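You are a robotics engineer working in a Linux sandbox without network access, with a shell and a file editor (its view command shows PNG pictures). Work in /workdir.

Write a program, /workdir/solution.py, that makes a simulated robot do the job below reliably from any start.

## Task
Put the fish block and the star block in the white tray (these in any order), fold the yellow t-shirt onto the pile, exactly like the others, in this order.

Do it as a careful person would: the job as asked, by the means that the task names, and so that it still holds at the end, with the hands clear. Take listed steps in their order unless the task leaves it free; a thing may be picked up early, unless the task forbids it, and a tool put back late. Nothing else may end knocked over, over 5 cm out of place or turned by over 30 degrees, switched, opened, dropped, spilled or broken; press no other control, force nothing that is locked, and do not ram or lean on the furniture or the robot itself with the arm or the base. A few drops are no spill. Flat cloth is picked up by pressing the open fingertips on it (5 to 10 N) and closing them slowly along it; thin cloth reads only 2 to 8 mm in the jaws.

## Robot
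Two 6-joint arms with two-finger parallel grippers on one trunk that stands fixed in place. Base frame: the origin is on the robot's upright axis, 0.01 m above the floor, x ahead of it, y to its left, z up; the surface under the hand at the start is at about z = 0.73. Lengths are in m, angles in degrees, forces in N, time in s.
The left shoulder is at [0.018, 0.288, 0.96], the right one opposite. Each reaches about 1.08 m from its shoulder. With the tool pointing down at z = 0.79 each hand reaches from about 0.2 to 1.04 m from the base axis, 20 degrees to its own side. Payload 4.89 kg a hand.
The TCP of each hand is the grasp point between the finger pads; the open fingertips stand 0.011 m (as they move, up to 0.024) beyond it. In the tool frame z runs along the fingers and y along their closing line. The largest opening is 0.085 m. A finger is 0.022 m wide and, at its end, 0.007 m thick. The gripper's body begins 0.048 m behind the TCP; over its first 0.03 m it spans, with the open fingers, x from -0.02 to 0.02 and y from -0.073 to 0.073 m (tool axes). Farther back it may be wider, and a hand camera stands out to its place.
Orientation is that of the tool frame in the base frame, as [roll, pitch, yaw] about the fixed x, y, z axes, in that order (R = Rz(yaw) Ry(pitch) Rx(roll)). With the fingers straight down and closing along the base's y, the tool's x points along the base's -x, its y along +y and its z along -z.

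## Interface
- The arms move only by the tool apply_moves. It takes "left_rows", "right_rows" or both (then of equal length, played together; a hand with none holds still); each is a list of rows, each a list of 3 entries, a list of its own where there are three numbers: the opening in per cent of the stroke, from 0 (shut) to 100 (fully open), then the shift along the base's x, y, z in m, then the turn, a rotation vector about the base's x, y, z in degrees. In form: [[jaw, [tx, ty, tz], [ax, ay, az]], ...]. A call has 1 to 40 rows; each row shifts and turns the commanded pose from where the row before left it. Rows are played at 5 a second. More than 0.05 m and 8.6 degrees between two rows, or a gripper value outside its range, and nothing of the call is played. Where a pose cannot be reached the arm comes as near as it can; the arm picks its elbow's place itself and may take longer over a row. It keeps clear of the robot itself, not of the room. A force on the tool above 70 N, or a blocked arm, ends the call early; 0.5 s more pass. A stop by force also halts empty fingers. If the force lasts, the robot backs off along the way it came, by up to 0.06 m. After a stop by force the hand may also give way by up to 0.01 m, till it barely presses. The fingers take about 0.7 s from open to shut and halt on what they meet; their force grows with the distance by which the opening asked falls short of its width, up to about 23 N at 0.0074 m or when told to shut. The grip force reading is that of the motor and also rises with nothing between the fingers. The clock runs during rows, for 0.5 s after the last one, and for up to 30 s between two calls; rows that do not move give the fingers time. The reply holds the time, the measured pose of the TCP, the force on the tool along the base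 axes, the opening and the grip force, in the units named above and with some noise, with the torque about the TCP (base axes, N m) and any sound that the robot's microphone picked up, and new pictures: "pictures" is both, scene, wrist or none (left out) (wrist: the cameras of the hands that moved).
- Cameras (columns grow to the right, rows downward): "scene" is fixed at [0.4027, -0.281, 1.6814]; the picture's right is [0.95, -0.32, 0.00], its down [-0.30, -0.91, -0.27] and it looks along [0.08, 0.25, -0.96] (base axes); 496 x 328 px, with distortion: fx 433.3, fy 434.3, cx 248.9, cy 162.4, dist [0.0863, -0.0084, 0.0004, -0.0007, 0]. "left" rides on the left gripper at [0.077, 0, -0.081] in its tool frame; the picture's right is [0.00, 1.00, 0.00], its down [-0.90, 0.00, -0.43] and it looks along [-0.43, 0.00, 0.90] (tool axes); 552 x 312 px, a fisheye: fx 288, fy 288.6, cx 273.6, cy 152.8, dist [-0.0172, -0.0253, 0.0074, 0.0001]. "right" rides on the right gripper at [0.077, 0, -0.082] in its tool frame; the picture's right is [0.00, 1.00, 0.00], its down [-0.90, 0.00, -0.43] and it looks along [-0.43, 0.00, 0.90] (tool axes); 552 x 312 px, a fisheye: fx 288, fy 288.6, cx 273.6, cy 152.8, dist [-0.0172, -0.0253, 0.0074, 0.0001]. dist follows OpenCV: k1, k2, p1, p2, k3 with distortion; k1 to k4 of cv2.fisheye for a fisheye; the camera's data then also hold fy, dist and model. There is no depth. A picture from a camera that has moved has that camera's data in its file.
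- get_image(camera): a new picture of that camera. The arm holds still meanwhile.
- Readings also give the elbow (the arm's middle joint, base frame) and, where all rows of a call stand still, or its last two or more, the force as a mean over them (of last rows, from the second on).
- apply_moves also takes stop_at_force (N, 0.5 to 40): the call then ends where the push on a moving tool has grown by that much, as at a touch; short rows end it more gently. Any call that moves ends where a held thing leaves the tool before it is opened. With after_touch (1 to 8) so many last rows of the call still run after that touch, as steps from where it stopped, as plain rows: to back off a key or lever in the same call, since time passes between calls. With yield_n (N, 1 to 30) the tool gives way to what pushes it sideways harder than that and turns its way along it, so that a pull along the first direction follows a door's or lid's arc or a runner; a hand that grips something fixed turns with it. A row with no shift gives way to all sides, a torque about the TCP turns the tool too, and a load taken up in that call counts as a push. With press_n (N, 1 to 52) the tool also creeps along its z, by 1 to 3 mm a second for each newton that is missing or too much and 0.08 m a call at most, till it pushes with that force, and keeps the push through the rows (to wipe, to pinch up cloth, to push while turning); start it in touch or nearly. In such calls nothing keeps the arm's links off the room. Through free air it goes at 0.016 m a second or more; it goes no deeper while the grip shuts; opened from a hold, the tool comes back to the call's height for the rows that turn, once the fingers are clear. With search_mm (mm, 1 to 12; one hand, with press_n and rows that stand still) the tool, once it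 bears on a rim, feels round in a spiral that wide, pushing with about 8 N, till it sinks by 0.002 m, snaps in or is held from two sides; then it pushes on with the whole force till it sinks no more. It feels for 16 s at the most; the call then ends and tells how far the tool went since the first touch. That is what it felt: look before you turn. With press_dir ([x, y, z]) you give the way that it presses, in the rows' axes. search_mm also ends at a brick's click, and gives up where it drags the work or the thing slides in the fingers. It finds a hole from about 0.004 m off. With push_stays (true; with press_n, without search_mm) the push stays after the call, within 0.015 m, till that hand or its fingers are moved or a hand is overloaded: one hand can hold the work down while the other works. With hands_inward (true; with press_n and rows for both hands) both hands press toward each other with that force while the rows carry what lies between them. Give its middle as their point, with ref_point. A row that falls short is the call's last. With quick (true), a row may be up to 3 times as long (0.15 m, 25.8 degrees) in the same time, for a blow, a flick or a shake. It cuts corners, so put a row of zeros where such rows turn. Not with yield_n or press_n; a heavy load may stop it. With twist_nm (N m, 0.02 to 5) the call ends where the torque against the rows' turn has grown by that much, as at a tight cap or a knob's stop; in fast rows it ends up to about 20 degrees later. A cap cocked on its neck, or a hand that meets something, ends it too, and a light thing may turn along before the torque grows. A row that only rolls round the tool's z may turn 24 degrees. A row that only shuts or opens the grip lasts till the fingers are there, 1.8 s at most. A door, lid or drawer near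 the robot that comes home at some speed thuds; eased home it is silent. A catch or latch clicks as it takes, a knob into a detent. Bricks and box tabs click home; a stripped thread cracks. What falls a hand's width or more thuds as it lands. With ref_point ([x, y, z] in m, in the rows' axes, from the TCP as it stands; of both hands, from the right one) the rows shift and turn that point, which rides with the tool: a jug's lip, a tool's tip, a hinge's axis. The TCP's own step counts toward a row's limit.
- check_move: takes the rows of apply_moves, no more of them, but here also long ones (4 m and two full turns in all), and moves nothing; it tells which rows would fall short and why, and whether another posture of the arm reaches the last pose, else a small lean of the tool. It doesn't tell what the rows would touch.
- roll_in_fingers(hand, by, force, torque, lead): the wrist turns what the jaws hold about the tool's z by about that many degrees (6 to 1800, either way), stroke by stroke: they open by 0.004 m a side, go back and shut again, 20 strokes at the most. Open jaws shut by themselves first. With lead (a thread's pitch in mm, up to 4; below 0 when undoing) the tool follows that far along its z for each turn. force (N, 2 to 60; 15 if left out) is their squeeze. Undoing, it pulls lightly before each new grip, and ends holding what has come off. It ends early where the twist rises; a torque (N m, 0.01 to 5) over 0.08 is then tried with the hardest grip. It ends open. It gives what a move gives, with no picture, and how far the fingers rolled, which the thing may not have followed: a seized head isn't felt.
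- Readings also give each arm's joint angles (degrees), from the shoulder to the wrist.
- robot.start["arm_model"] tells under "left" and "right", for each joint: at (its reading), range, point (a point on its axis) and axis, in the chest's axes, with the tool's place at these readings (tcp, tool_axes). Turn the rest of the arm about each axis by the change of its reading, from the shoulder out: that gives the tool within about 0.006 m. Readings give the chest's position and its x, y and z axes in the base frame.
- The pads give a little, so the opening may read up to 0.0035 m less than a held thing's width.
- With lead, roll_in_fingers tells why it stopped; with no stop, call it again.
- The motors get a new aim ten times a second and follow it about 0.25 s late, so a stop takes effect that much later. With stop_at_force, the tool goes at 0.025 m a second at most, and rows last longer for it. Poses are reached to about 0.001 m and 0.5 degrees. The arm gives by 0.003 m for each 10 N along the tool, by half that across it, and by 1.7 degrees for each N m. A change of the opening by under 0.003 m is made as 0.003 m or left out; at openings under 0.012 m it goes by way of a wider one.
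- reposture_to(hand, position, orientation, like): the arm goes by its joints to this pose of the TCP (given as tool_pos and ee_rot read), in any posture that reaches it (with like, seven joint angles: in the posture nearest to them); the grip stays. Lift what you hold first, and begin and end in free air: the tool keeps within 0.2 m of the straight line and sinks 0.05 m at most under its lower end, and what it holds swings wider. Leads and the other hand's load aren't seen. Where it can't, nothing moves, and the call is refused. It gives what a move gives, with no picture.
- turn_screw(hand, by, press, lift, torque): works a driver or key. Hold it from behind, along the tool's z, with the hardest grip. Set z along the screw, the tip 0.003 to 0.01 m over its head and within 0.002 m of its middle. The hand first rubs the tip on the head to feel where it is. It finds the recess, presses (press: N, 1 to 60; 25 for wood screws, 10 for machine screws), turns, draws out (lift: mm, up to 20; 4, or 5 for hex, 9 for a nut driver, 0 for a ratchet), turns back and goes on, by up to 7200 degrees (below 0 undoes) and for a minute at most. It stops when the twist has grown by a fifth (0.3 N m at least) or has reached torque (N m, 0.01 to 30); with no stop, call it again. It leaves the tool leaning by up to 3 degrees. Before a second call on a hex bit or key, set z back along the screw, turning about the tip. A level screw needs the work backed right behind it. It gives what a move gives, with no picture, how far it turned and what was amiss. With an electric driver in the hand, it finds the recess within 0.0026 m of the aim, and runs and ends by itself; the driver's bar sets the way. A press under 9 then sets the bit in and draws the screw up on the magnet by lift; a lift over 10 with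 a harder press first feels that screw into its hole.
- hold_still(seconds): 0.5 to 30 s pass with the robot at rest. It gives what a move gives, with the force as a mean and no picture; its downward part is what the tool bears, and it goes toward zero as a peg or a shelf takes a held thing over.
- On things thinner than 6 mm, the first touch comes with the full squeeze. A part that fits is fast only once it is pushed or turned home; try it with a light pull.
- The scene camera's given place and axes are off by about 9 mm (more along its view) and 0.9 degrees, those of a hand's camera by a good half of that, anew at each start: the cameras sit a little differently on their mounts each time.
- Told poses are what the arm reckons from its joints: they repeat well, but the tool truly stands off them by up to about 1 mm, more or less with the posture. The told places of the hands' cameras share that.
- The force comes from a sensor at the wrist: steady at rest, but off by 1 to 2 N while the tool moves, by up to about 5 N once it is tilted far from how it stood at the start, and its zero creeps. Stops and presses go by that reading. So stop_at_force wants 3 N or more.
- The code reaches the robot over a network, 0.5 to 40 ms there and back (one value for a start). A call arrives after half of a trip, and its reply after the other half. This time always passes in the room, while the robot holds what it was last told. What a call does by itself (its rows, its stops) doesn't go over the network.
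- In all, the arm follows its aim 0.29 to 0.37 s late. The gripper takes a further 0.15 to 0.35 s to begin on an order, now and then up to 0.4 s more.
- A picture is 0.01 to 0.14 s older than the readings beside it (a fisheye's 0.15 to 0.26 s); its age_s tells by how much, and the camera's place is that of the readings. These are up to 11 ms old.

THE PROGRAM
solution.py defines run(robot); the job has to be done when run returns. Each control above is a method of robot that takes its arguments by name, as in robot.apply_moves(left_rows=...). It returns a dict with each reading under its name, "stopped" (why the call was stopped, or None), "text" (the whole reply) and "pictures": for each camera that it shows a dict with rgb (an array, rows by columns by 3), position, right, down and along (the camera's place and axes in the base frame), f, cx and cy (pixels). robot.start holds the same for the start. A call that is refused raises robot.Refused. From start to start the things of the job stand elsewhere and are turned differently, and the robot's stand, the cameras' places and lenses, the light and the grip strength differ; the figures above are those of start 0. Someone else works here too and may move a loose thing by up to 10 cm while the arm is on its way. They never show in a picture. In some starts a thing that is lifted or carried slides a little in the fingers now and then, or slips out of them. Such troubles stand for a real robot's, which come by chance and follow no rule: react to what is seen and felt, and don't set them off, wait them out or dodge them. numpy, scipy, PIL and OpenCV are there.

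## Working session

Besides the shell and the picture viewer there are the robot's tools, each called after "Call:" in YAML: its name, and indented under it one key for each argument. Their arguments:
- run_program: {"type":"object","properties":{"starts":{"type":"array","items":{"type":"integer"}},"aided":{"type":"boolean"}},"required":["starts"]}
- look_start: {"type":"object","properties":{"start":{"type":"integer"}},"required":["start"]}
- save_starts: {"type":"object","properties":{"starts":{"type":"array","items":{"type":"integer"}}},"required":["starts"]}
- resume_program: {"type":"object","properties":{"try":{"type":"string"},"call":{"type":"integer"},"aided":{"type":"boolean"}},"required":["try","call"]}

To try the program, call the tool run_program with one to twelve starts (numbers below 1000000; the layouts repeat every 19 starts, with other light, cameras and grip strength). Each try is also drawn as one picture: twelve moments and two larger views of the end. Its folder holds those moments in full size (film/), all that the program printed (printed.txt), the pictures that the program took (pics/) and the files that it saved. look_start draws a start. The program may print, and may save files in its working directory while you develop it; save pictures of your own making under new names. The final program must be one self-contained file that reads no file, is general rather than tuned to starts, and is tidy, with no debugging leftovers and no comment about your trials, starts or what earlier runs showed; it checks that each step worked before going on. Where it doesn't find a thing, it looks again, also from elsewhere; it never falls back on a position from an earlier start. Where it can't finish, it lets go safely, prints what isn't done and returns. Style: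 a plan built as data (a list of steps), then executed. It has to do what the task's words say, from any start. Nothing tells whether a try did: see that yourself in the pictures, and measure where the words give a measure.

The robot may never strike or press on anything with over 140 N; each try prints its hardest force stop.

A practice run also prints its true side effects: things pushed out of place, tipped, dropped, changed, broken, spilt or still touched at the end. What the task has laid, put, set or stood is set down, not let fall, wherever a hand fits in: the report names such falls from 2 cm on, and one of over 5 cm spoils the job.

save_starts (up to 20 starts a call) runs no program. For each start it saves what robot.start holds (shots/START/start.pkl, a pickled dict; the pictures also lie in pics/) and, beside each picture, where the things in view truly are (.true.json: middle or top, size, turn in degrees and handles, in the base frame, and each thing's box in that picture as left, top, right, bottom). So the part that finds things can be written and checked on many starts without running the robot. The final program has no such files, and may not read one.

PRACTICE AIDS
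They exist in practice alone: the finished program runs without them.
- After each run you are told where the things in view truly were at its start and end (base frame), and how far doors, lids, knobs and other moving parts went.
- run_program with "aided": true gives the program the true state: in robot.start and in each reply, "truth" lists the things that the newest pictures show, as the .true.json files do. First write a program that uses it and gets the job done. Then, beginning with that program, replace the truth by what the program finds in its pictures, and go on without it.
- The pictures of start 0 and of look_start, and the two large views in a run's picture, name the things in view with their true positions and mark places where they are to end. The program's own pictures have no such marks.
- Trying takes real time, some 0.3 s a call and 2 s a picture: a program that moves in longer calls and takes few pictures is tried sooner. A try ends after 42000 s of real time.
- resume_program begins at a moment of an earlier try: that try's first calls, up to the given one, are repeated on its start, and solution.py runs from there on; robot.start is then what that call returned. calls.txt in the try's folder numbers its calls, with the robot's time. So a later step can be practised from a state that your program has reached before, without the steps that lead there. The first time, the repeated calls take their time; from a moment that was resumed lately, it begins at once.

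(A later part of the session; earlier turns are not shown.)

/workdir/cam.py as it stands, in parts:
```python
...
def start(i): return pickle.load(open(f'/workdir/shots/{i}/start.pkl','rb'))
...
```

View /workdir/view/z.png

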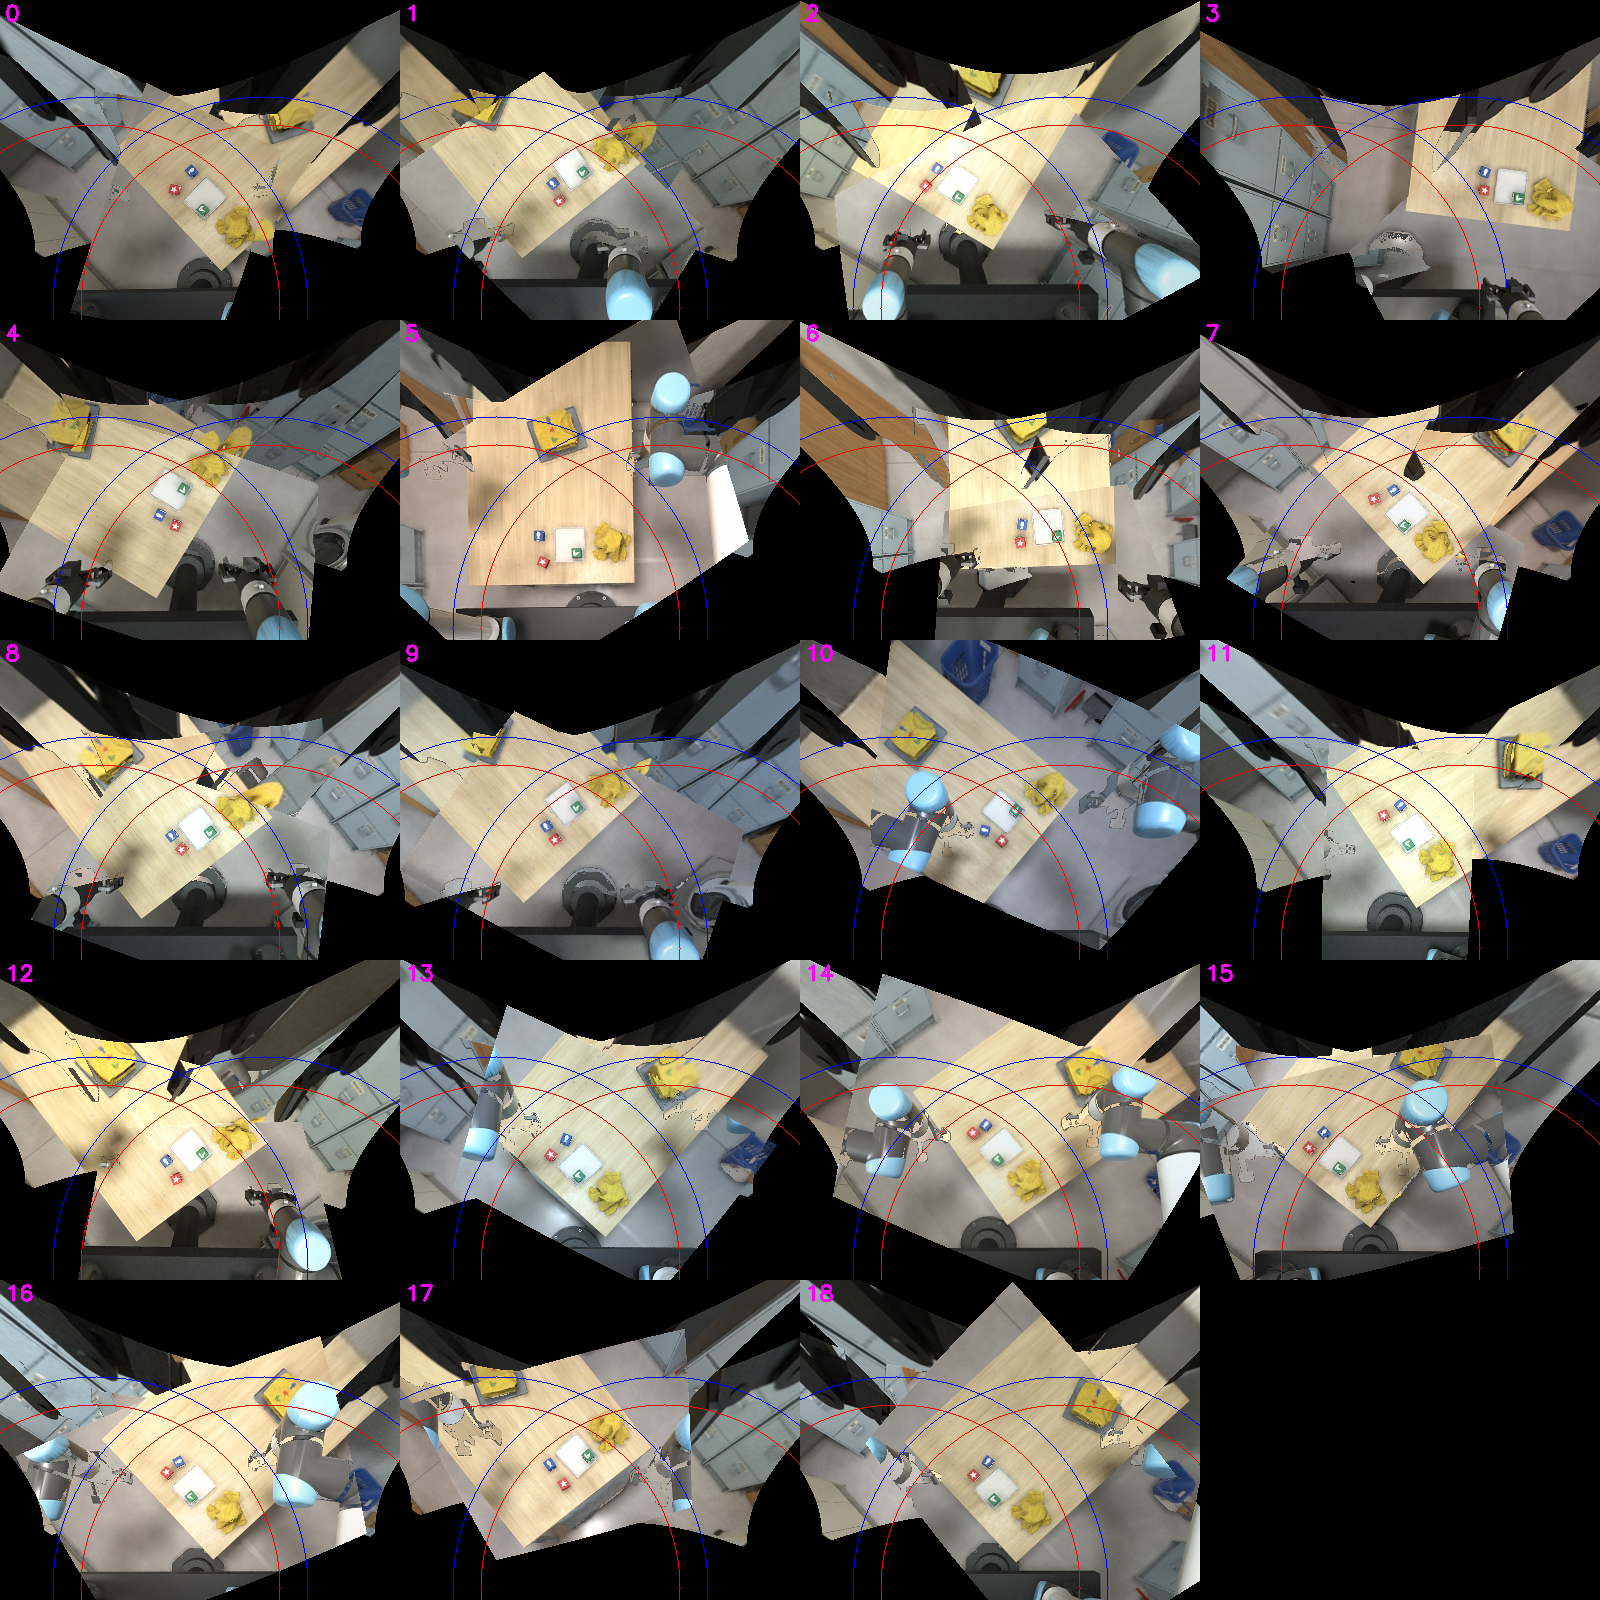

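```bash
cd /workdir
cat > base.py <<'E'
import time, os
import numpy as np, cv2
from scipy.spatial.transform import Rotation as Rot
np.set_printoptions(precision=4,suppress=True,linewidth=200)
SIDES=('left','right')
def unit(v):
    v=np.asarray(v,float); return v/(np.linalg.norm(v)+1e-12)
def frame(z,x):
    z=unit(z); x=unit(np.asarray(x,float)-z*np.dot(x,z)); return np.column_stack([x,np.cross(z,x),z])
def heading(a): return np.array([np.cos(np.radians(a)),np.sin(np.radians(a)),0.])
UP=np.array([0,0,1.])
def down(yaw=0,tilt=0,toward=None):
    R=frame(-UP,-heading(yaw))
    t=heading(yaw if toward is None else toward)
    return Rot.from_rotvec(np.cross(t,UP)*np.radians(tilt)).as_matrix()@R
class Bot:
    def __init__(s,robot):
        s.r=robot; s.last=robot.start; s.sync()
        s.jaw={h:(100 if s.last[h+'_width']>.08 else 0 if s.last[h+'_width']<0.02 else s.last[h+'_width']/.00085) for h in SIDES}
    def sync(s):
        s.p={h:np.array(s.last[h+'_tool_pos']) for h in SIDES}
        s.R={h:Rot.from_euler('xyz',s.last[h+'_ee_rot'],degrees=True).as_matrix() for h in SIDES}
    def path(s,ways,v=.24,w=42,show=False,**kw):
        """ways: list of dict hand->(p,R,jaw) (None keeps); optional 'v','n'"""
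        s.sync()
        hands=[h for h in SIDES if any(h in x for x in ways)]
        rows={h:[] for h in hands}
        p,R,j=dict(s.p),dict(s.R),dict(s.jaw)
        for x in ways:
            n=x.get('n',1);d={}
            for h in hands:
                g=(tuple(x.get(h,()))+(None,)*3)[:3]
                gp=p[h] if g[0] is None else np.asarray(g[0],float); gR=R[h] if g[1] is None else g[1]; gj=j[h] if g[2] is None else g[2]
                dr=Rot.from_matrix(gR@R[h].T).as_rotvec(degrees=True)
                d[h]=(gp-p[h],dr,j[h],gj)
                n=max(n,int(np.ceil(np.linalg.norm(gp-p[h])*5/x.get('v',v))),int(np.ceil(np.linalg.norm(dr)*5/w)))
                p[h],R[h],j[h]=gp,gR,gj
            for h in hands:
                dp,dr,a,b=d[h]
                rows[h]+=[[float(a+(b-a)*(k+1)/n),(dp/n).tolist(),(dr/n).tolist()] for k in range(n)]
        N=len(rows[hands[0]]); pics=kw.pop('pictures',None)
        for k in range(0,N,40):
            a={h+'_rows':rows[h][k:k+40] for h in hands}
            if pics and k+40>=N: a['pictures']=pics
            t0=time.time(); ts=s.last['t']
            s.last=s.r.apply_moves(**a,**kw)
            for h in hands: s.jaw[h]=a[h+'_rows'][-1][0]
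            if s.last['stopped']: print('STOP',s.last['stopped']); break
        s.sync()
        print(f"t={s.last['t']:.1f} (sim {s.last['t']-ts:.1f} real {time.time()-t0:.1f})",*[f"{h} {s.p[h]} err {np.linalg.norm(s.p[h]-p[h])*1000:.1f}mm F {s.last[h+'_contact_force']} w {s.last[h+'_width']}" for h in hands],flush=True)
        if show: print(s.last['text'])
        return s.last
    def go(s,h,p=None,R=None,jaw=None,n=1,**kw): return s.path([{h:(p,R,jaw),'n':n}],**kw)
    def look(s,c):
        r=s.r.get_image(camera=c); s.seen=r
        for t in r.get('truth',[]) or []:
            if 'shirt' in str(t): print('  truth',t)
        return r['pictures'][c]
    def aim(s,h,eye,at,yaw,**kw):
        """camera at eye looking at 'at'"""
        C=frame(np.asarray(at)-eye,-heading(yaw))
        R=C@Rot.from_euler('y',25.5,degrees=True).as_matrix()
        s.go(h,np.asarray(eye)-R@[.077,0,-.081],R,**kw)
        s.r.hold_still(seconds=.5)
        return s.look(h)
E
cat > e.py <<'E'
def run(robot):
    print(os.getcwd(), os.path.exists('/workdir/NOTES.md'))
    print(robot.start.get('truth'))
    b=Bot(robot)
    c=np.array([.469,-.171,.76])
    b.aim('right',c+[0,0,.33],c,0,show=True)
    b.aim('right',c+[0.06,0,.23],c+[.06,0,0],0)
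    b.aim('right',c+[-0.06,0,.23],c+[-.06,0,0],0)
    b.aim('right',c+[0,-.17,.2],c+[0,-.04,0],60)
    b.aim('right',c+[0,.17,.2],c+[0,.04,0],-40)
    b.go('right',[.5,-.45,1.05],down())
    q=np.array([1.03,.11,.76])
    b.aim('left',q+[-.2,.05,.35],q,-20)
    b.aim('left',q+[-.15,.05,.2],q,-20)
    b.aim('left',q+[-.25,.05,.08],q,-20)
    b.aim('left',q+[-.1,.25,.2],q,-50)
    print(robot.check_move(left_rows=[[100,[.3,0,0],[0,0,0]]]))
    b.look('scene')
E
cat base.py e.py > solution.py
```

```text
(no output)
```

Call:
run_program:
  starts: [5]
  aided: true

```text
start 5: the program ran to its end; ended at 31 s after 30 calls; force stops 0; side effects: none; picture: runs/004_start5/film.png
truly, at the start (base frame, m): fish block middle [0.512, 0.181, 0.746], turned 179.0 degrees; white tray top [0.47, 0.035, 0.736], turned -179.0 degrees; star block middle [0.383, 0.163, 0.746], turned 156.0 degrees; yellow t-shirt middle [0.469, -0.171, 0.765], its own corners (two of the hem, then the upper outer ends) [[0.438, -0.074, 0.735], [0.434, -0.166, 0.733], [0.397, -0.24, 0.736], [0.565, -0.137, 0.733]], the middle of its top edge [0.51, -0.266, 0.742], 23% lying open
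truly, at the end (base frame, m): fish block middle [0.512, 0.181, 0.746], turned 179.0 degrees; white tray top [0.47, 0.035, 0.736], turned -179.0 degrees; star block middle [0.383, 0.163, 0.746], turned 156.0 degrees; yellow t-shirt middle [0.469, -0.171, 0.765], its own corners (two of the hem, then the upper outer ends) [[0.438, -0.074, 0.735], [0.434, -0.166, 0.733], [0.397, -0.24, 0.736], [0.565, -0.137, 0.733]], the middle of its top edge [0.51, -0.266, 0.742], 23% lying open; folded yellow t-shirt middle [1.016, 0.091, 0.766], turned -161.0 degrees; folded yellow t-shirt middle [1.016, 0.093, 0.745], turned -162.0 degrees; stock tray middle [1.014, 0.09, 0.737], turned -161.0 degrees
91, 0.766], 'size': [0.18, 0.199, 0.02], 'yaw': -161.0, 'tilt': 0, 'foot_top_z': [0.756, 0.776]}
  truth {'name': 'folded yellow t-shirt', 'centre': [1.016, 0.093, 0.745], 'size': [0.18, 0.199, 0.02], 'yaw': -162.0, 'tilt': 0, 'foot_top_z': [0.733, 0.758]}
{'stopped': None, 'text': 'left hand would fall short: row 1 (row 1: joint 3 at its end (1 is at the shoulder); short by 0.299 m and 0.0 degrees; no clear posture reaches the last pose from here)', 'left hand would fall short': 'row 1 (row 1: joint 3 at its end (1 is at the shoulder); short by 0.299 m and 0.0 degrees; no clear posture reaches the last pose from here)', 'truth': [{'name': 'fish block', 'centre': [0.512, 0.181, 0.746], 'size': [0.046, 0.046, 0.028], 'yaw': 179.0, 'tilt': 0, 'foot_top_z': [0.732, 0.76]}, {'name': 'white tray', 'top': [0.47, 0.035, 0.736], 'size': [0.16, 0.14], 'yaw': -179.0}, {'name': 'star block', 'centre': [0.383, 0.163, 0.746], 'size': [0.046, 0.046, 0.028], 'yaw': 156.0, 'tilt': 0, 'foot_top_z': [0.732, 0.76]}, {'name': 'yellow t-shirt', 'centre': [0.469, -0.171, 0.765], 'corners': [[0.515, -0.266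, 0.735], [0.584, -0.136, 0.74], [0.406, -0.085, 0.741], [0.387, -0.233, 0.746]], 'top_z': 0.848, 'own_corners': [[0.438, -0.074, 0.735], [0.434, -0.166, 0.733], [0.397, -0.24, 0.736], [0.565, -0.137, 0.733]], 'lies_open': 0.23, 'neck': [0.51, -0.266, 0.742]}, {'name': 'folded yellow t-shirt', 'centre': [1.016, 0.091, 0.766], 'size': [0.18, 0.199, 0.02], 'yaw': -161.0, 'tilt': 0, 'foot_top_z': [0.756, 0.776]}, {'name': 'folded yellow t-shirt', 'centre': [1.016, 0.093, 0.745], 'size': [0.18, 0.199, 0.02], 'yaw': -162.0, 'tilt': 0, 'foot_top_z': [0.733, 0.758]}, {'name': 'stock tray', 'centre': [1.014, 0.09, 0.737], 'size': [0.21, 0.25, 0.011], 'yaw': -161.0, 'tilt': 0, 'foot_top_z': [0.732, 0.743]}], 'pictures': {}}
  truth {'name': 'yellow t-shirt', 'centre': [0.469, -0.171, 0.765], 'corners': [[0.515, -0.266, 0.735], [0.584, -0.136, 0.74], [0.406, -0.085, 0.741], [0.387, -0.233, 0.746]], 'top_z': 0.848, 'own_corners': [[0.438, -0.074, 0.735], [0.434, -0.166, 0.733], [0.397, -0.24, 0.736], [0.565, -0.137, 0.733]], 'lies_open': 0.23, 'neck': [0.51, -0.266, 0.742]}
  truth {'name': 'folded yellow t-shirt', 'centre': [1.016, 0.091, 0.766], 'size': [0.18, 0.199, 0.02], 'yaw': -161.0, 'tilt': 0, 'foot_top_z': [0.756, 0.776]}
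  truth {'name': 'folded yellow t-shirt', 'centre': [1.016, 0.093, 0.745], 'size': [0.18, 0.199, 0.02], 'yaw': -162.0, 'tilt': 0, 'foot_top_z': [0.733, 0.758]}
```

```bash
cd /workdir; ls -R runs/004_start5; grep -v truth runs/004_start5/printed.txt | cut -c1-400; cat runs/004_start5/calls.txt | cut -c1-150 | head -8
cat > mo.py <<'E'
import sys,cv2,numpy as np,glob
# mo.py cols scale files...
cols=int(sys.argv[1]); sc=float(sys.argv[2]); fs=sys.argv[3:]
ims=[cv2.resize(cv2.imread(f),None,fx=sc,fy=sc,interpolation=cv2.INTER_CUBIC if sc>1 else cv2.INTER_AREA) for f in fs]
H=max(i.shape[0] for i in ims);W=max(i.shape[1] for i in ims)
o=np.zeros((H*((len(ims)+cols-1)//cols),W*cols,3),np.uint8)
for k,(i,f) in enumerate(zip(ims,fs)):
    cv2.putText(i,f.split('/')[-1][:-4],(3,14),0,.45,(255,0,255),1)
    o[k//cols*H:k//cols*H+i.shape[0],k%cols*W:k%cols*W+i.shape[1]]=i
cv2.imwrite('/workdir/view/z.png',o)
E
python3 mo.py 3 1 runs/004_start5/pics/*.png
```

```text
runs/004_start5:
calls.txt
film
film.png
pics
printed.txt
solution.py

runs/004_start5/film:
00_0s.png
01_5s.png
02_5s.png
03_11s.png
04_18s.png
05_18s.png
06_24s.png
07_24s.png
08_29s.png
09_31s.png
10_31s.png
11_31s.png

runs/004_start5/pics:
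000_left.json
000_left.png
000_right.json
000_right.png
000_scene.json
000_scene.png
003_right.json
003_right.png
007_right.json
007_right.png
010_right.json
010_right.png
014_right.json
014_right.png
017_right.json
017_right.png
022_left.json
022_left.png
026_left.json
026_left.png
029_left.json
029_left.png
033_left.json
033_left.png
035_scene.json
035_scene.png
/workdir/runs/004_start5 True
[{'name': 'fish block', 'centre': [0.512, 0.181, 0.746], 'size': [0.046, 0.046, 0.028], 'yaw': 179.0, 'tilt': 0, 'foot_top_z': [0.732, 0.76]}, {'name': 'white tray', 'top': [0.47, 0.035, 0.736], 'size': [0.16, 0.14], 'yaw': -179.0}, {'name': 'star block', 'centre': [0.383, 0.163, 0.746], 'size': [0.046, 0.046, 0.028], 'yaw': 156.0, 'tilt': 0, 'foot_top_z': [0.732, 0.76]}, {'name': 'yellow t-shirt'
t=1.8 (sim 1.8 real 1.2) right [ 0.5034 -0.1712  0.9831] err 0.7mm F [0.5, -0.1, 1.8] w 0.0853
t: 1.8
left_tool_pos: [0.6721, 0.3619, 1.0372]
left_ee_rot: [180.0, 0.0, -179.9]
left_contact_force: [-0.1, -0.3, 0.2]
left_moment: [0.06, 0.0, 0.0]
left_width: 0.0853
left_finger_force: 0.0
left_joint angles: [-7.1, 16.2, 0.0, 86.9, 103.1, 90.0, -7.1]
left_elbow: [0.1777, 0.428, 1.3678]
right_tool_pos: [0.5034, -0.1712, 0.9831]
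right_ee_rot: [-179.8, -25.4, 180.0]
right_contact_force: [0.5, -0.1, 1.8]
right_moment: [0.02, -0.08, -0.03]
right_width: 0.0853
right_finger_force: 0.0
right_joint angles: [11.7, 16.9, 0.0, 91.4, 83.3, 85.2, 10.5]
right_elbow: [0.1791, -0.388, 1.367]
right joints allow a turn about the tool's z of: [160.0, -180.0]
chest position: [0.0002, -0.0, 0.9602]
chest axes: [[1.0, 0.0, -0.0001], [0.0, 1.0, 0.0], [0.0001, 0.0, 1.0]]
t=4.2 (sim 2.4 real 0.9) right [ 0.5641 -0.1709  0.8843] err 0.7mm F [0.1, -0.3, 1.6] w 0.0853
t=6.6 (sim 2.4 real 0.9) right [ 0.4437 -0.1704  0.8837] err 0.6mm F [0.4, -0.3, 1.9] w 0.0853
t=10.0 (sim 3.4 real 1.5) right [ 0.4887 -0.2593  0.8864] err 0.1mm F [-0.1, 0.3, 0.6] w 0.0853
t=14.4 (sim 4.4 real 2.5) right [ 0.4972 -0.0764  0.8806] err 1.4mm F [0.4, -0.7, 1.8] w 0.0853
t=18.1 (sim 3.7 real 1.6) right [ 0.5002 -0.4495  1.0498] err 0.6mm F [0.0, -0.3, 0.0] w 0.0853
t=20.3 (sim 2.2 real 1.6) left [0.9036 0.141  1.0355] err 8.4mm F [0.1, -0.6, 0.3] w 0.0853
t=22.9 (sim 2.6 real 1.1) left [0.9671 0.1297 0.8983] err 0.9mm F [0.4, 0.1, 0.5] w 0.0853
t=25.8 (sim 2.9 real 1.2) left [0.8858 0.1229 0.8387] err 1.2mm F [1.0, -0.6, 0.9] w 0.0853
t=29.4 (sim 3.6 real 1.7) left [0.979  0.2635 0.9158] err 9.8mm F [-0.5, 0.2, 1.1] w 0.0853
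1 1.8 s apply_moves
2 2.8 s hold_still
3 2.8 s get_image
4 4.2 s apply_moves
5 5.2 s hold_still
6 5.3 s get_image
7 6.6 s apply_moves
8 7.6 s hold_still
```

View /workdir/view/z.png

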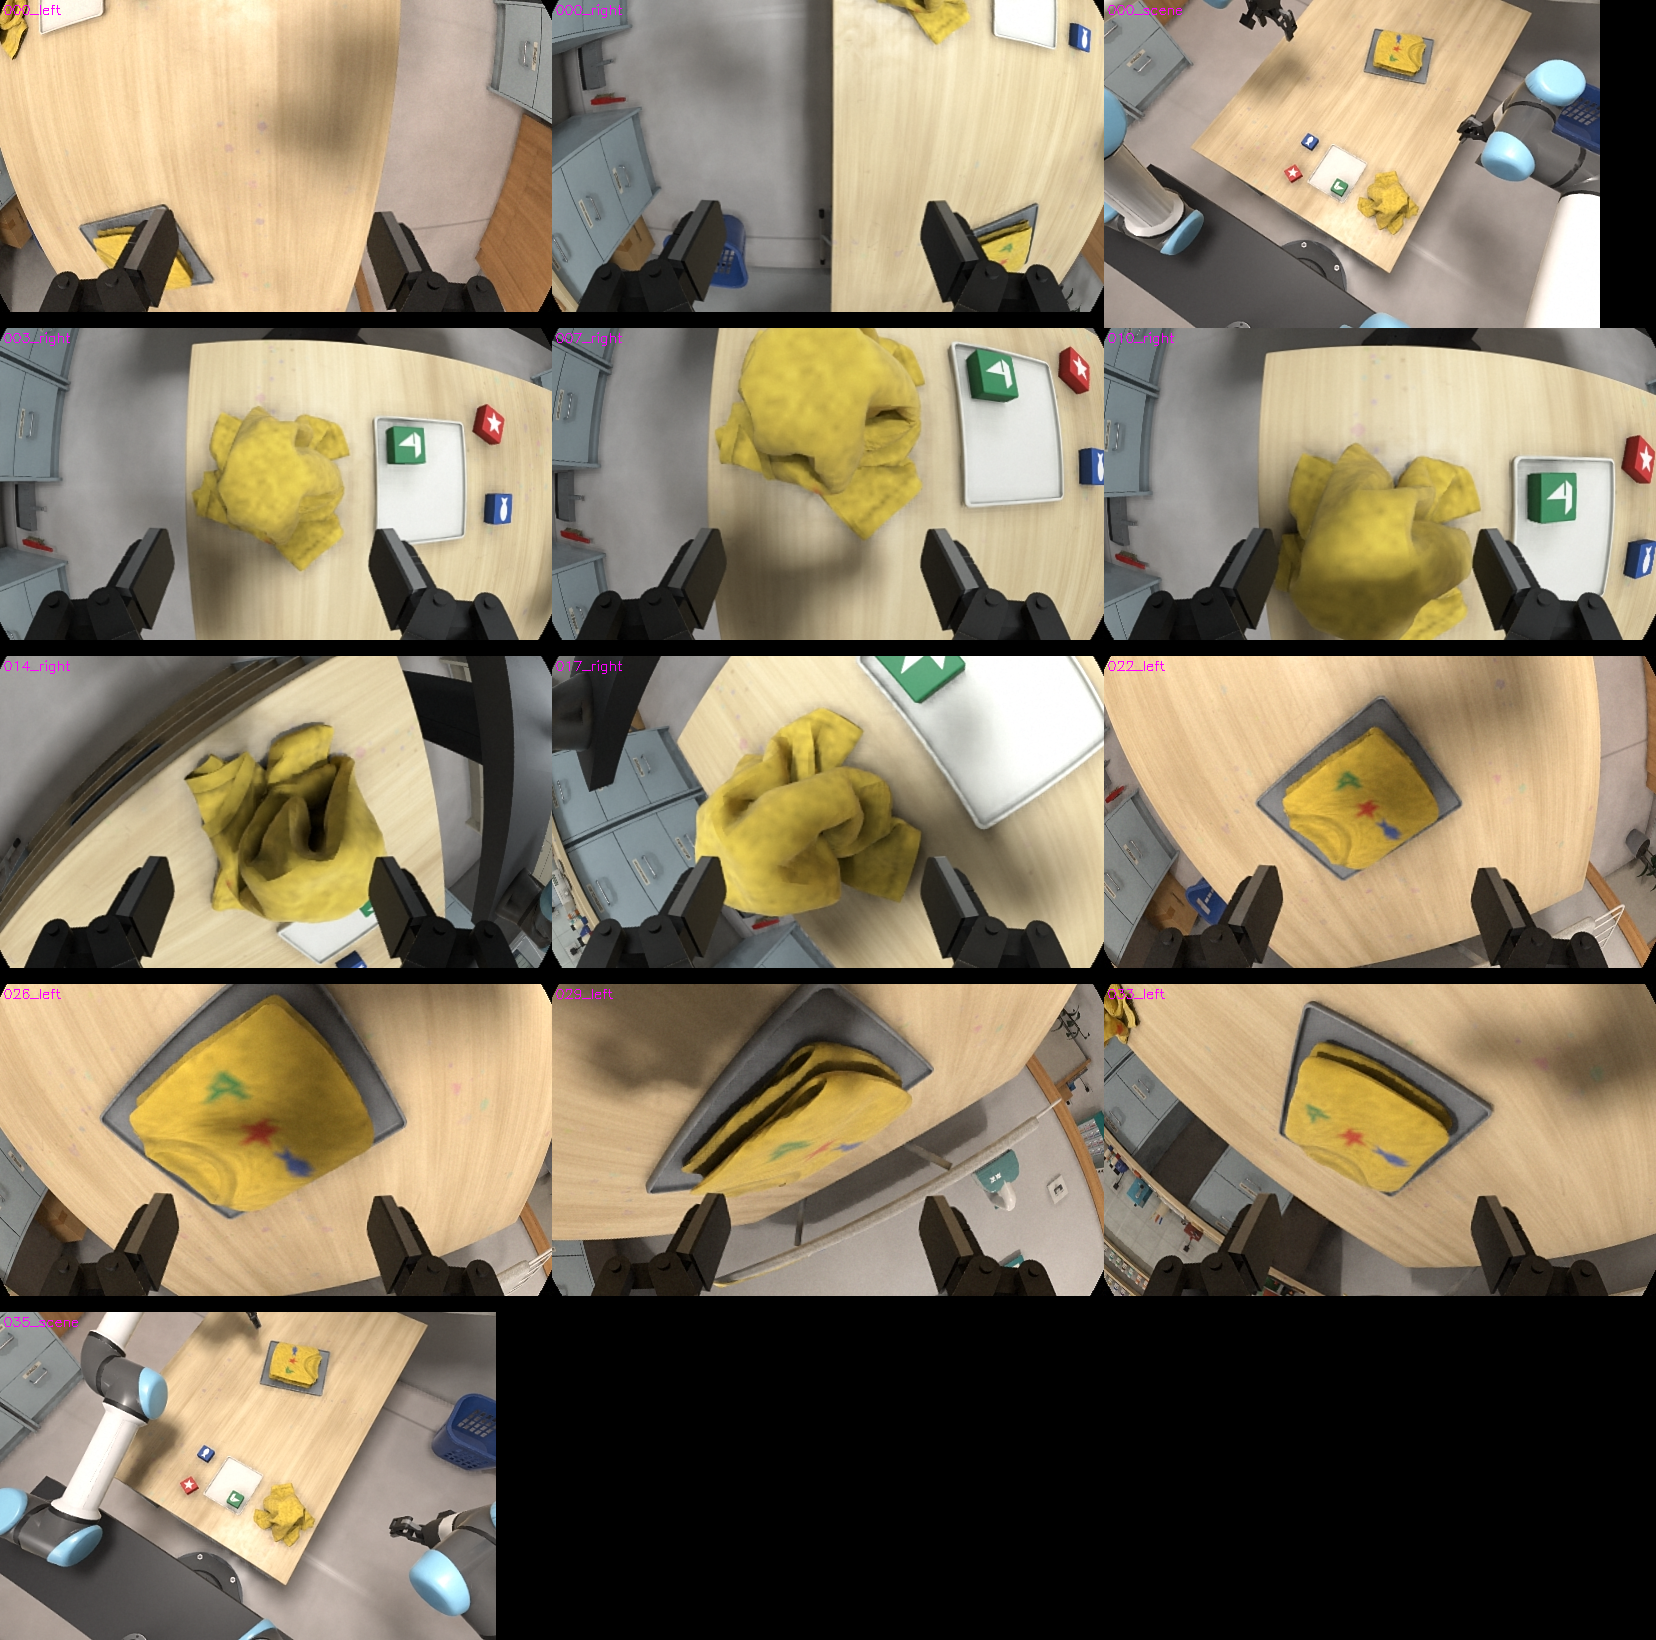

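View /workdir/runs/004_start5/film.png

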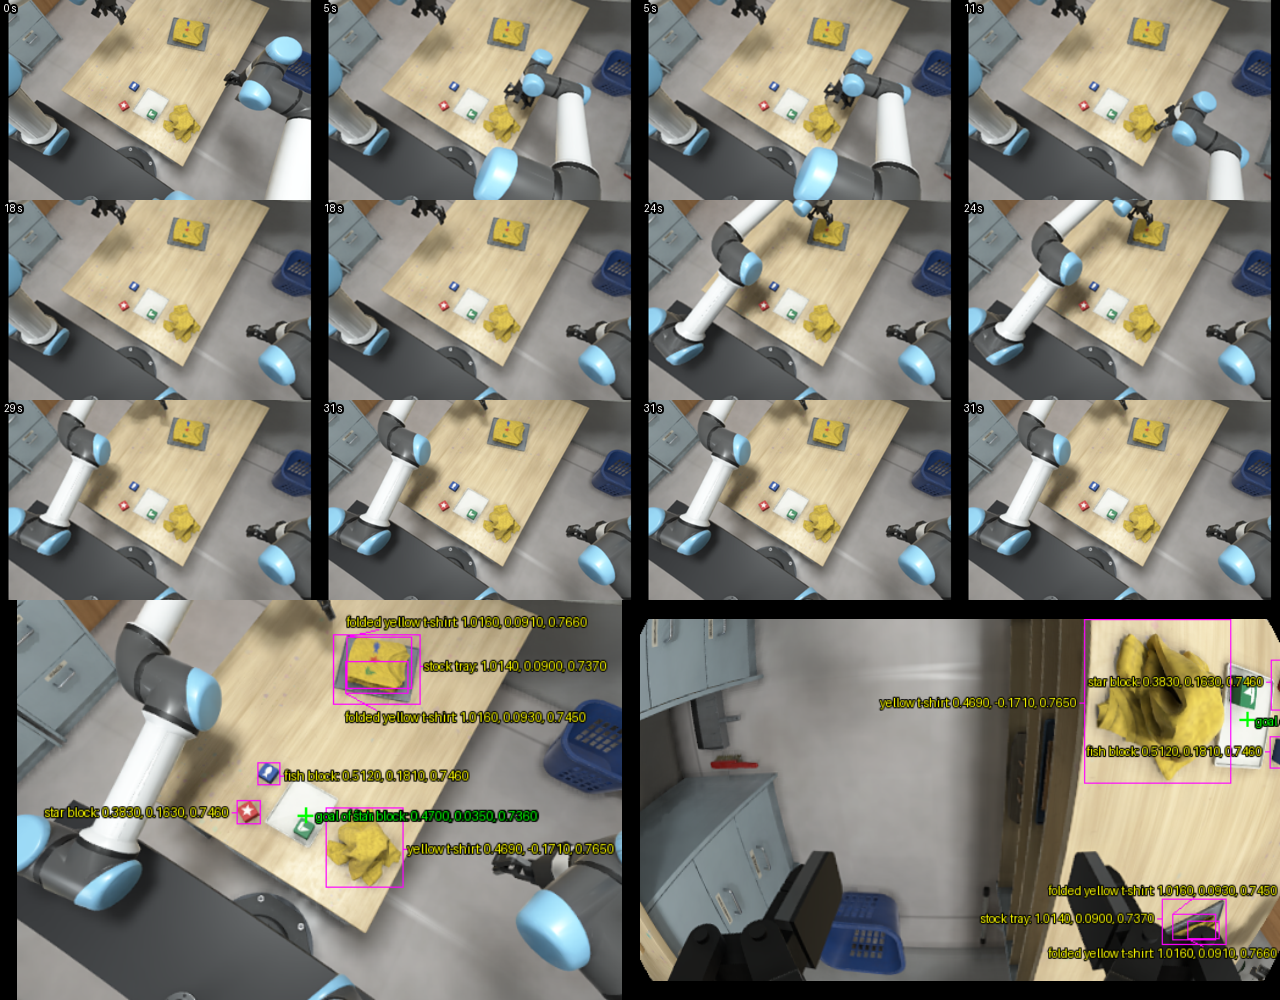

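```bash
cd /workdir
python3 - <<'E'
s=open('base.py').read()
s=s.replace("""        for t in r.get('truth',[]) or []:
            if 'shirt' in str(t): print('  truth',t)
""","""        s.T={t['name']:t for t in (r.get('truth',[]) or [])}
        t=s.T.get('yellow t-shirt')
        if t: print('  shirt',t['own_corners'],'neck',t['neck'],'open',t['lies_open'],'top',t['top_z'])
""")
s+='''
    def pinch(s,h,p,R,jaw=45,n=6,f=7):
        s.go(h,np.array(p)+[0,0,.04],R,jaw)
        s.go(h,np.array(p)+[0,0,.0],stop_at_force=4)
        s.path([{h:(),'n':3},{h:(None,None,0),'n':n},{h:(),'n':3}],press_n=f)
'''
open('base.py','w').write(s)
E
cat > e.py <<'E'
def run(robot):
    b=Bot(robot); z=.732
    A=np.array([.57,-.14,z]); B=np.array([.403,-.238,z])
    RA=down(-90,15,-150); RB=down(0,15,45)
    b.path([{'left':(A+[0,0,.2],RA,45),'right':(B+[0,0,.2],RB,45)}])
    b.pinch('left',A,RA); b.look('left')
    b.pinch('right',B,RB); b.look('right'); b.look('scene')
    b.path([{'left':(A+[0,0,.2],),'right':(B+[0,0,.2],)}]); b.look('scene')
    b.path([{'left':([.55,-.0,1.2],down(0)),'right':([.45,-.3,1.2],down(0))}]); b.look('scene')
    b.path([{'left':([.55,.3,1.2],down(0)),'right':([.55,-.1,1.2],down(0))}]); b.look('scene'); b.look('left'); b.look('right')
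E
cat base.py e.py > solution.py
```

```text
(no output)
```

Call:
run_program:
  starts: [5]
  aided: true

```text
start 5: the program ran to its end; ended at 36 s after 18 calls; force stops 0; side effects: print tee is still touched; picture: runs/005_start5/film.png
truly, at the start (base frame, m): fish block middle [0.512, 0.181, 0.746], turned 179.0 degrees; white tray top [0.47, 0.035, 0.736], turned -179.0 degrees; star block middle [0.383, 0.163, 0.746], turned 156.0 degrees; yellow t-shirt middle [0.469, -0.171, 0.765], its own corners (two of the hem, then the upper outer ends) [[0.438, -0.074, 0.735], [0.434, -0.166, 0.733], [0.397, -0.24, 0.736], [0.565, -0.137, 0.733]], the middle of its top edge [0.51, -0.266, 0.742], 23% lying open
truly, at the end (base frame, m): fish block middle [0.512, 0.181, 0.746], turned 179.0 degrees; white tray top [0.47, 0.035, 0.736], turned -179.0 degrees; star block middle [0.383, 0.163, 0.746], turned 156.0 degrees; yellow t-shirt middle [0.555, 0.097, 1.076], its own corners (two of the hem, then the upper outer ends) [[0.542, 0.237, 0.9], [0.563, -0.03, 0.896], [0.544, -0.101, 1.181], [0.54, 0.299, 1.174]], the middle of its top edge [0.608, 0.09, 1.1], 23% lying open
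topped in row 1 (left hand): the force on the tool changed by as much as was asked; the commanded pose now lies on the row's line, as far along as the tool got
t=6.0 (sim 1.5 real 7.3) left [ 0.5707 -0.14    0.76  ] err 28.0mm F [-0.4, 1.3, 1.5] w 0.0384
t=15.4 (sim 9.4 real 63.3) left [ 0.57   -0.141   0.7574] err 2.9mm F [0.5, 2.0, 7.9] w 0.0027
  shirt [[0.438, -0.074, 0.735], [0.434, -0.166, 0.733], [0.398, -0.24, 0.737], [0.564, -0.138, 0.732]] neck [0.51, -0.266, 0.742] open 0.23 top 0.846
t=16.9 (sim 1.5 real 13.6) right [ 0.403  -0.2379  0.7718] err 0.2mm F [-0.3, 0.3, -0.7] w 0.0388
STOP stopped in row 1 (right hand): the force on the tool changed by as much as was asked; the commanded pose now lies on the row's line, as far along as the tool got
t=18.5 (sim 1.6 real 13.4) right [ 0.4031 -0.2377  0.7599] err 27.9mm F [-0.5, 0.6, 1.3] w 0.0388
t=28.2 (sim 9.7 real 90.7) right [ 0.4037 -0.2373  0.758 ] err 2.0mm F [-1.0, 0.5, 7.2] w 0.0024
  shirt [[0.438, -0.074, 0.735], [0.434, -0.166, 0.733], [0.401, -0.234, 0.739], [0.564, -0.138, 0.732]] neck [0.51, -0.266, 0.742] open 0.23 top 0.845
  shirt [[0.438, -0.074, 0.735], [0.434, -0.166, 0.733], [0.401, -0.234, 0.739], [0.564, -0.138, 0.732]] neck [0.51, -0.266, 0.742] open 0.23 top 0.845
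t=29.9 (sim 1.7 real 13.5) left [ 0.5691 -0.1397  0.931 ] err 1.4mm F [0.0, 0.4, -0.6] w 0.0027 right [ 0.4024 -0.2381  0.9301] err 2.0mm F [-0.3, 0.3, -1.3] w 0.0024
  shirt [[0.427, -0.064, 0.735], [0.434, -0.166, 0.733], [0.4, -0.235, 0.911], [0.563, -0.137, 0.905]] neck [0.516, -0.285, 0.74] open 0.26 top 0.927
t=33.0 (sim 3.1 real 22.5) left [ 0.5514 -0.0009  1.2009] err 1.9mm F [-0.1, 0.1, -0.6] w 0.0027 right [ 0.4508 -0.2995  1.2001] err 0.9mm F [-0.1, -0.2, -0.4] w 0.0024
  shirt [[0.546, -0.013, 0.885], [0.486, -0.279, 0.883], [0.444, -0.3, 1.182], [0.542, -0.001, 1.175]] neck [0.604, -0.187, 1.07] open 0.33 top 1.195
t=36.1 (sim 3.1 real 20.7) left [0.5498 0.2998 1.1998] err 0.3mm F [-0.5, -0.9, -0.1] w 0.0027 right [ 0.5504 -0.1011  1.2   ] err 1.2mm F [-0.1, 0.5, -0.2] w 0.0024
  shirt [[0.542, 0.237, 0.9], [0.564, -0.03, 0.896], [0.544, -0.101, 1.181], [0.54, 0.299, 1.174]] neck [0.605, 0.09, 1.099] open 0.22 top 1.194
  shirt [[0.542, 0.237, 0.9], [0.564, -0.03, 0.896], [0.544, -0.101, 1.181], [0.54, 0.299, 1.174]] neck [0.607, 0.09, 1.099] open 0.22 top 1.194
  shirt [[0.542, 0.237, 0.9], [0.563, -0.03, 0.896], [0.544, -0.101, 1.181], [0.54, 0.299, 1.174]] neck [0.608, 0.09, 1.1] open 0.23 top 1.194
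```

```bash
cd /workdir; python3 mo.py 3 1 $(ls runs/005_start5/pics/*.png | tail -n +4)
```

```text
(no output)
```

View /workdir/view/z.png

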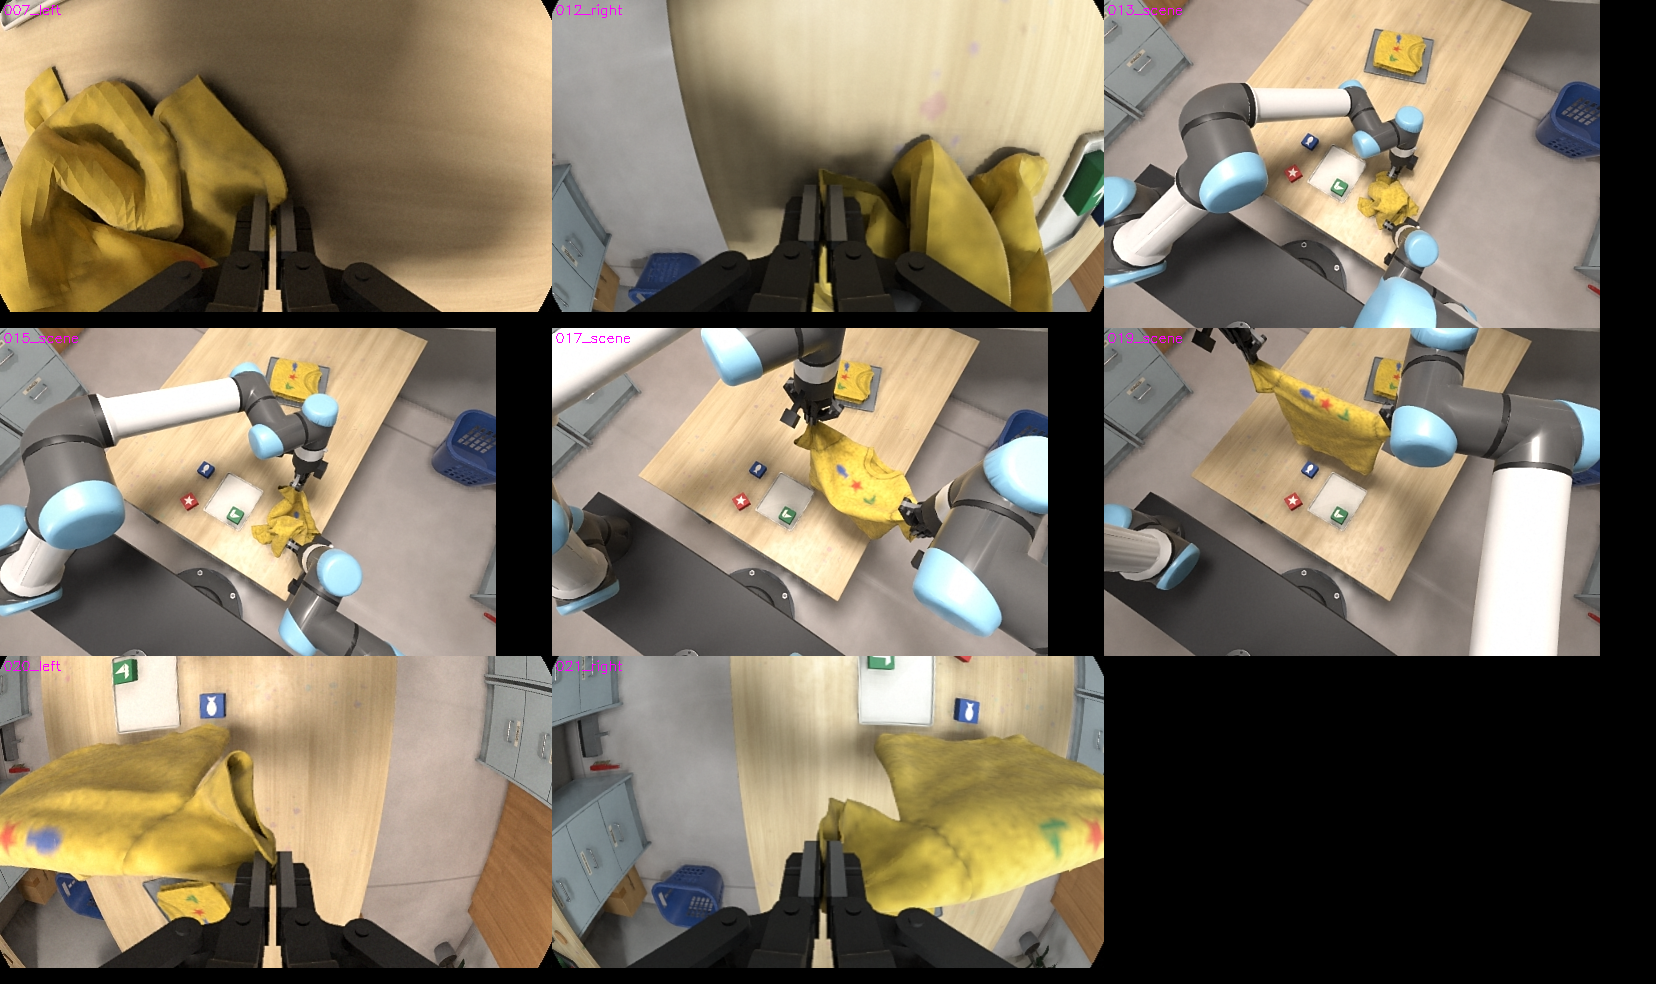

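```bash
cd /workdir
cat > e.py <<'E'
import pickle
def run(robot):
    import builtins; pr=print; builtins.print=lambda *a,**k:None
    b=Bot(robot); out={}; T={t['name']:t for t in robot.start['truth']}
    def keep(n,p): out[n]=p; T.update(b.T)
    b.path([{'left':([.6,.35,1.3],down(0,-8)),'right':([.6,-.4,1.3],down(0,-8))}])
    keep('hl',b.look('left')); keep('hr',b.look('right'))
    z=T['fish block']['foot_top_z'][0]
    b.go('left',[.45,.55,1.15],down())
    c=np.array(T['yellow t-shirt']['centre']); c[2]=z
    yaw=lambda h,p: np.degrees(np.arctan2(p[1]-(.42 if h=='left' else -.42),p[0]-.06))
    keep('heap',b.aim('right',c+[0,0,.4],c,yaw('right',c)))
    c=(np.array(T['white tray']['top'])*2+T['fish block']['centre']+T['star block']['centre'])/4
    keep('tray',b.aim('right',c+[0,0,.33]-.05*heading(yaw('right',c)),c,yaw('right',c)))
    b.go('right',[.45,-.55,1.15],down())
    if 'stock tray' in T:
        c=np.array(T['stock tray']['centre']); h='left' if c[1]>0 else 'right'; a=yaw(h,c)
        base=np.array([.06,.42 if h=='left' else -.42,z])
        keep('pile',b.aim(h,base+.82*heading(a)+[0,0,.33],c,a))
        keep('pile2',b.aim(h,base+.88*heading(a)+[0,0,.22],c,a))
    pickle.dump((out,T),open('survey.pkl','wb')); builtins.print=pr
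E
cat base.py e.py > solution.py
```

```text
(no output)
```

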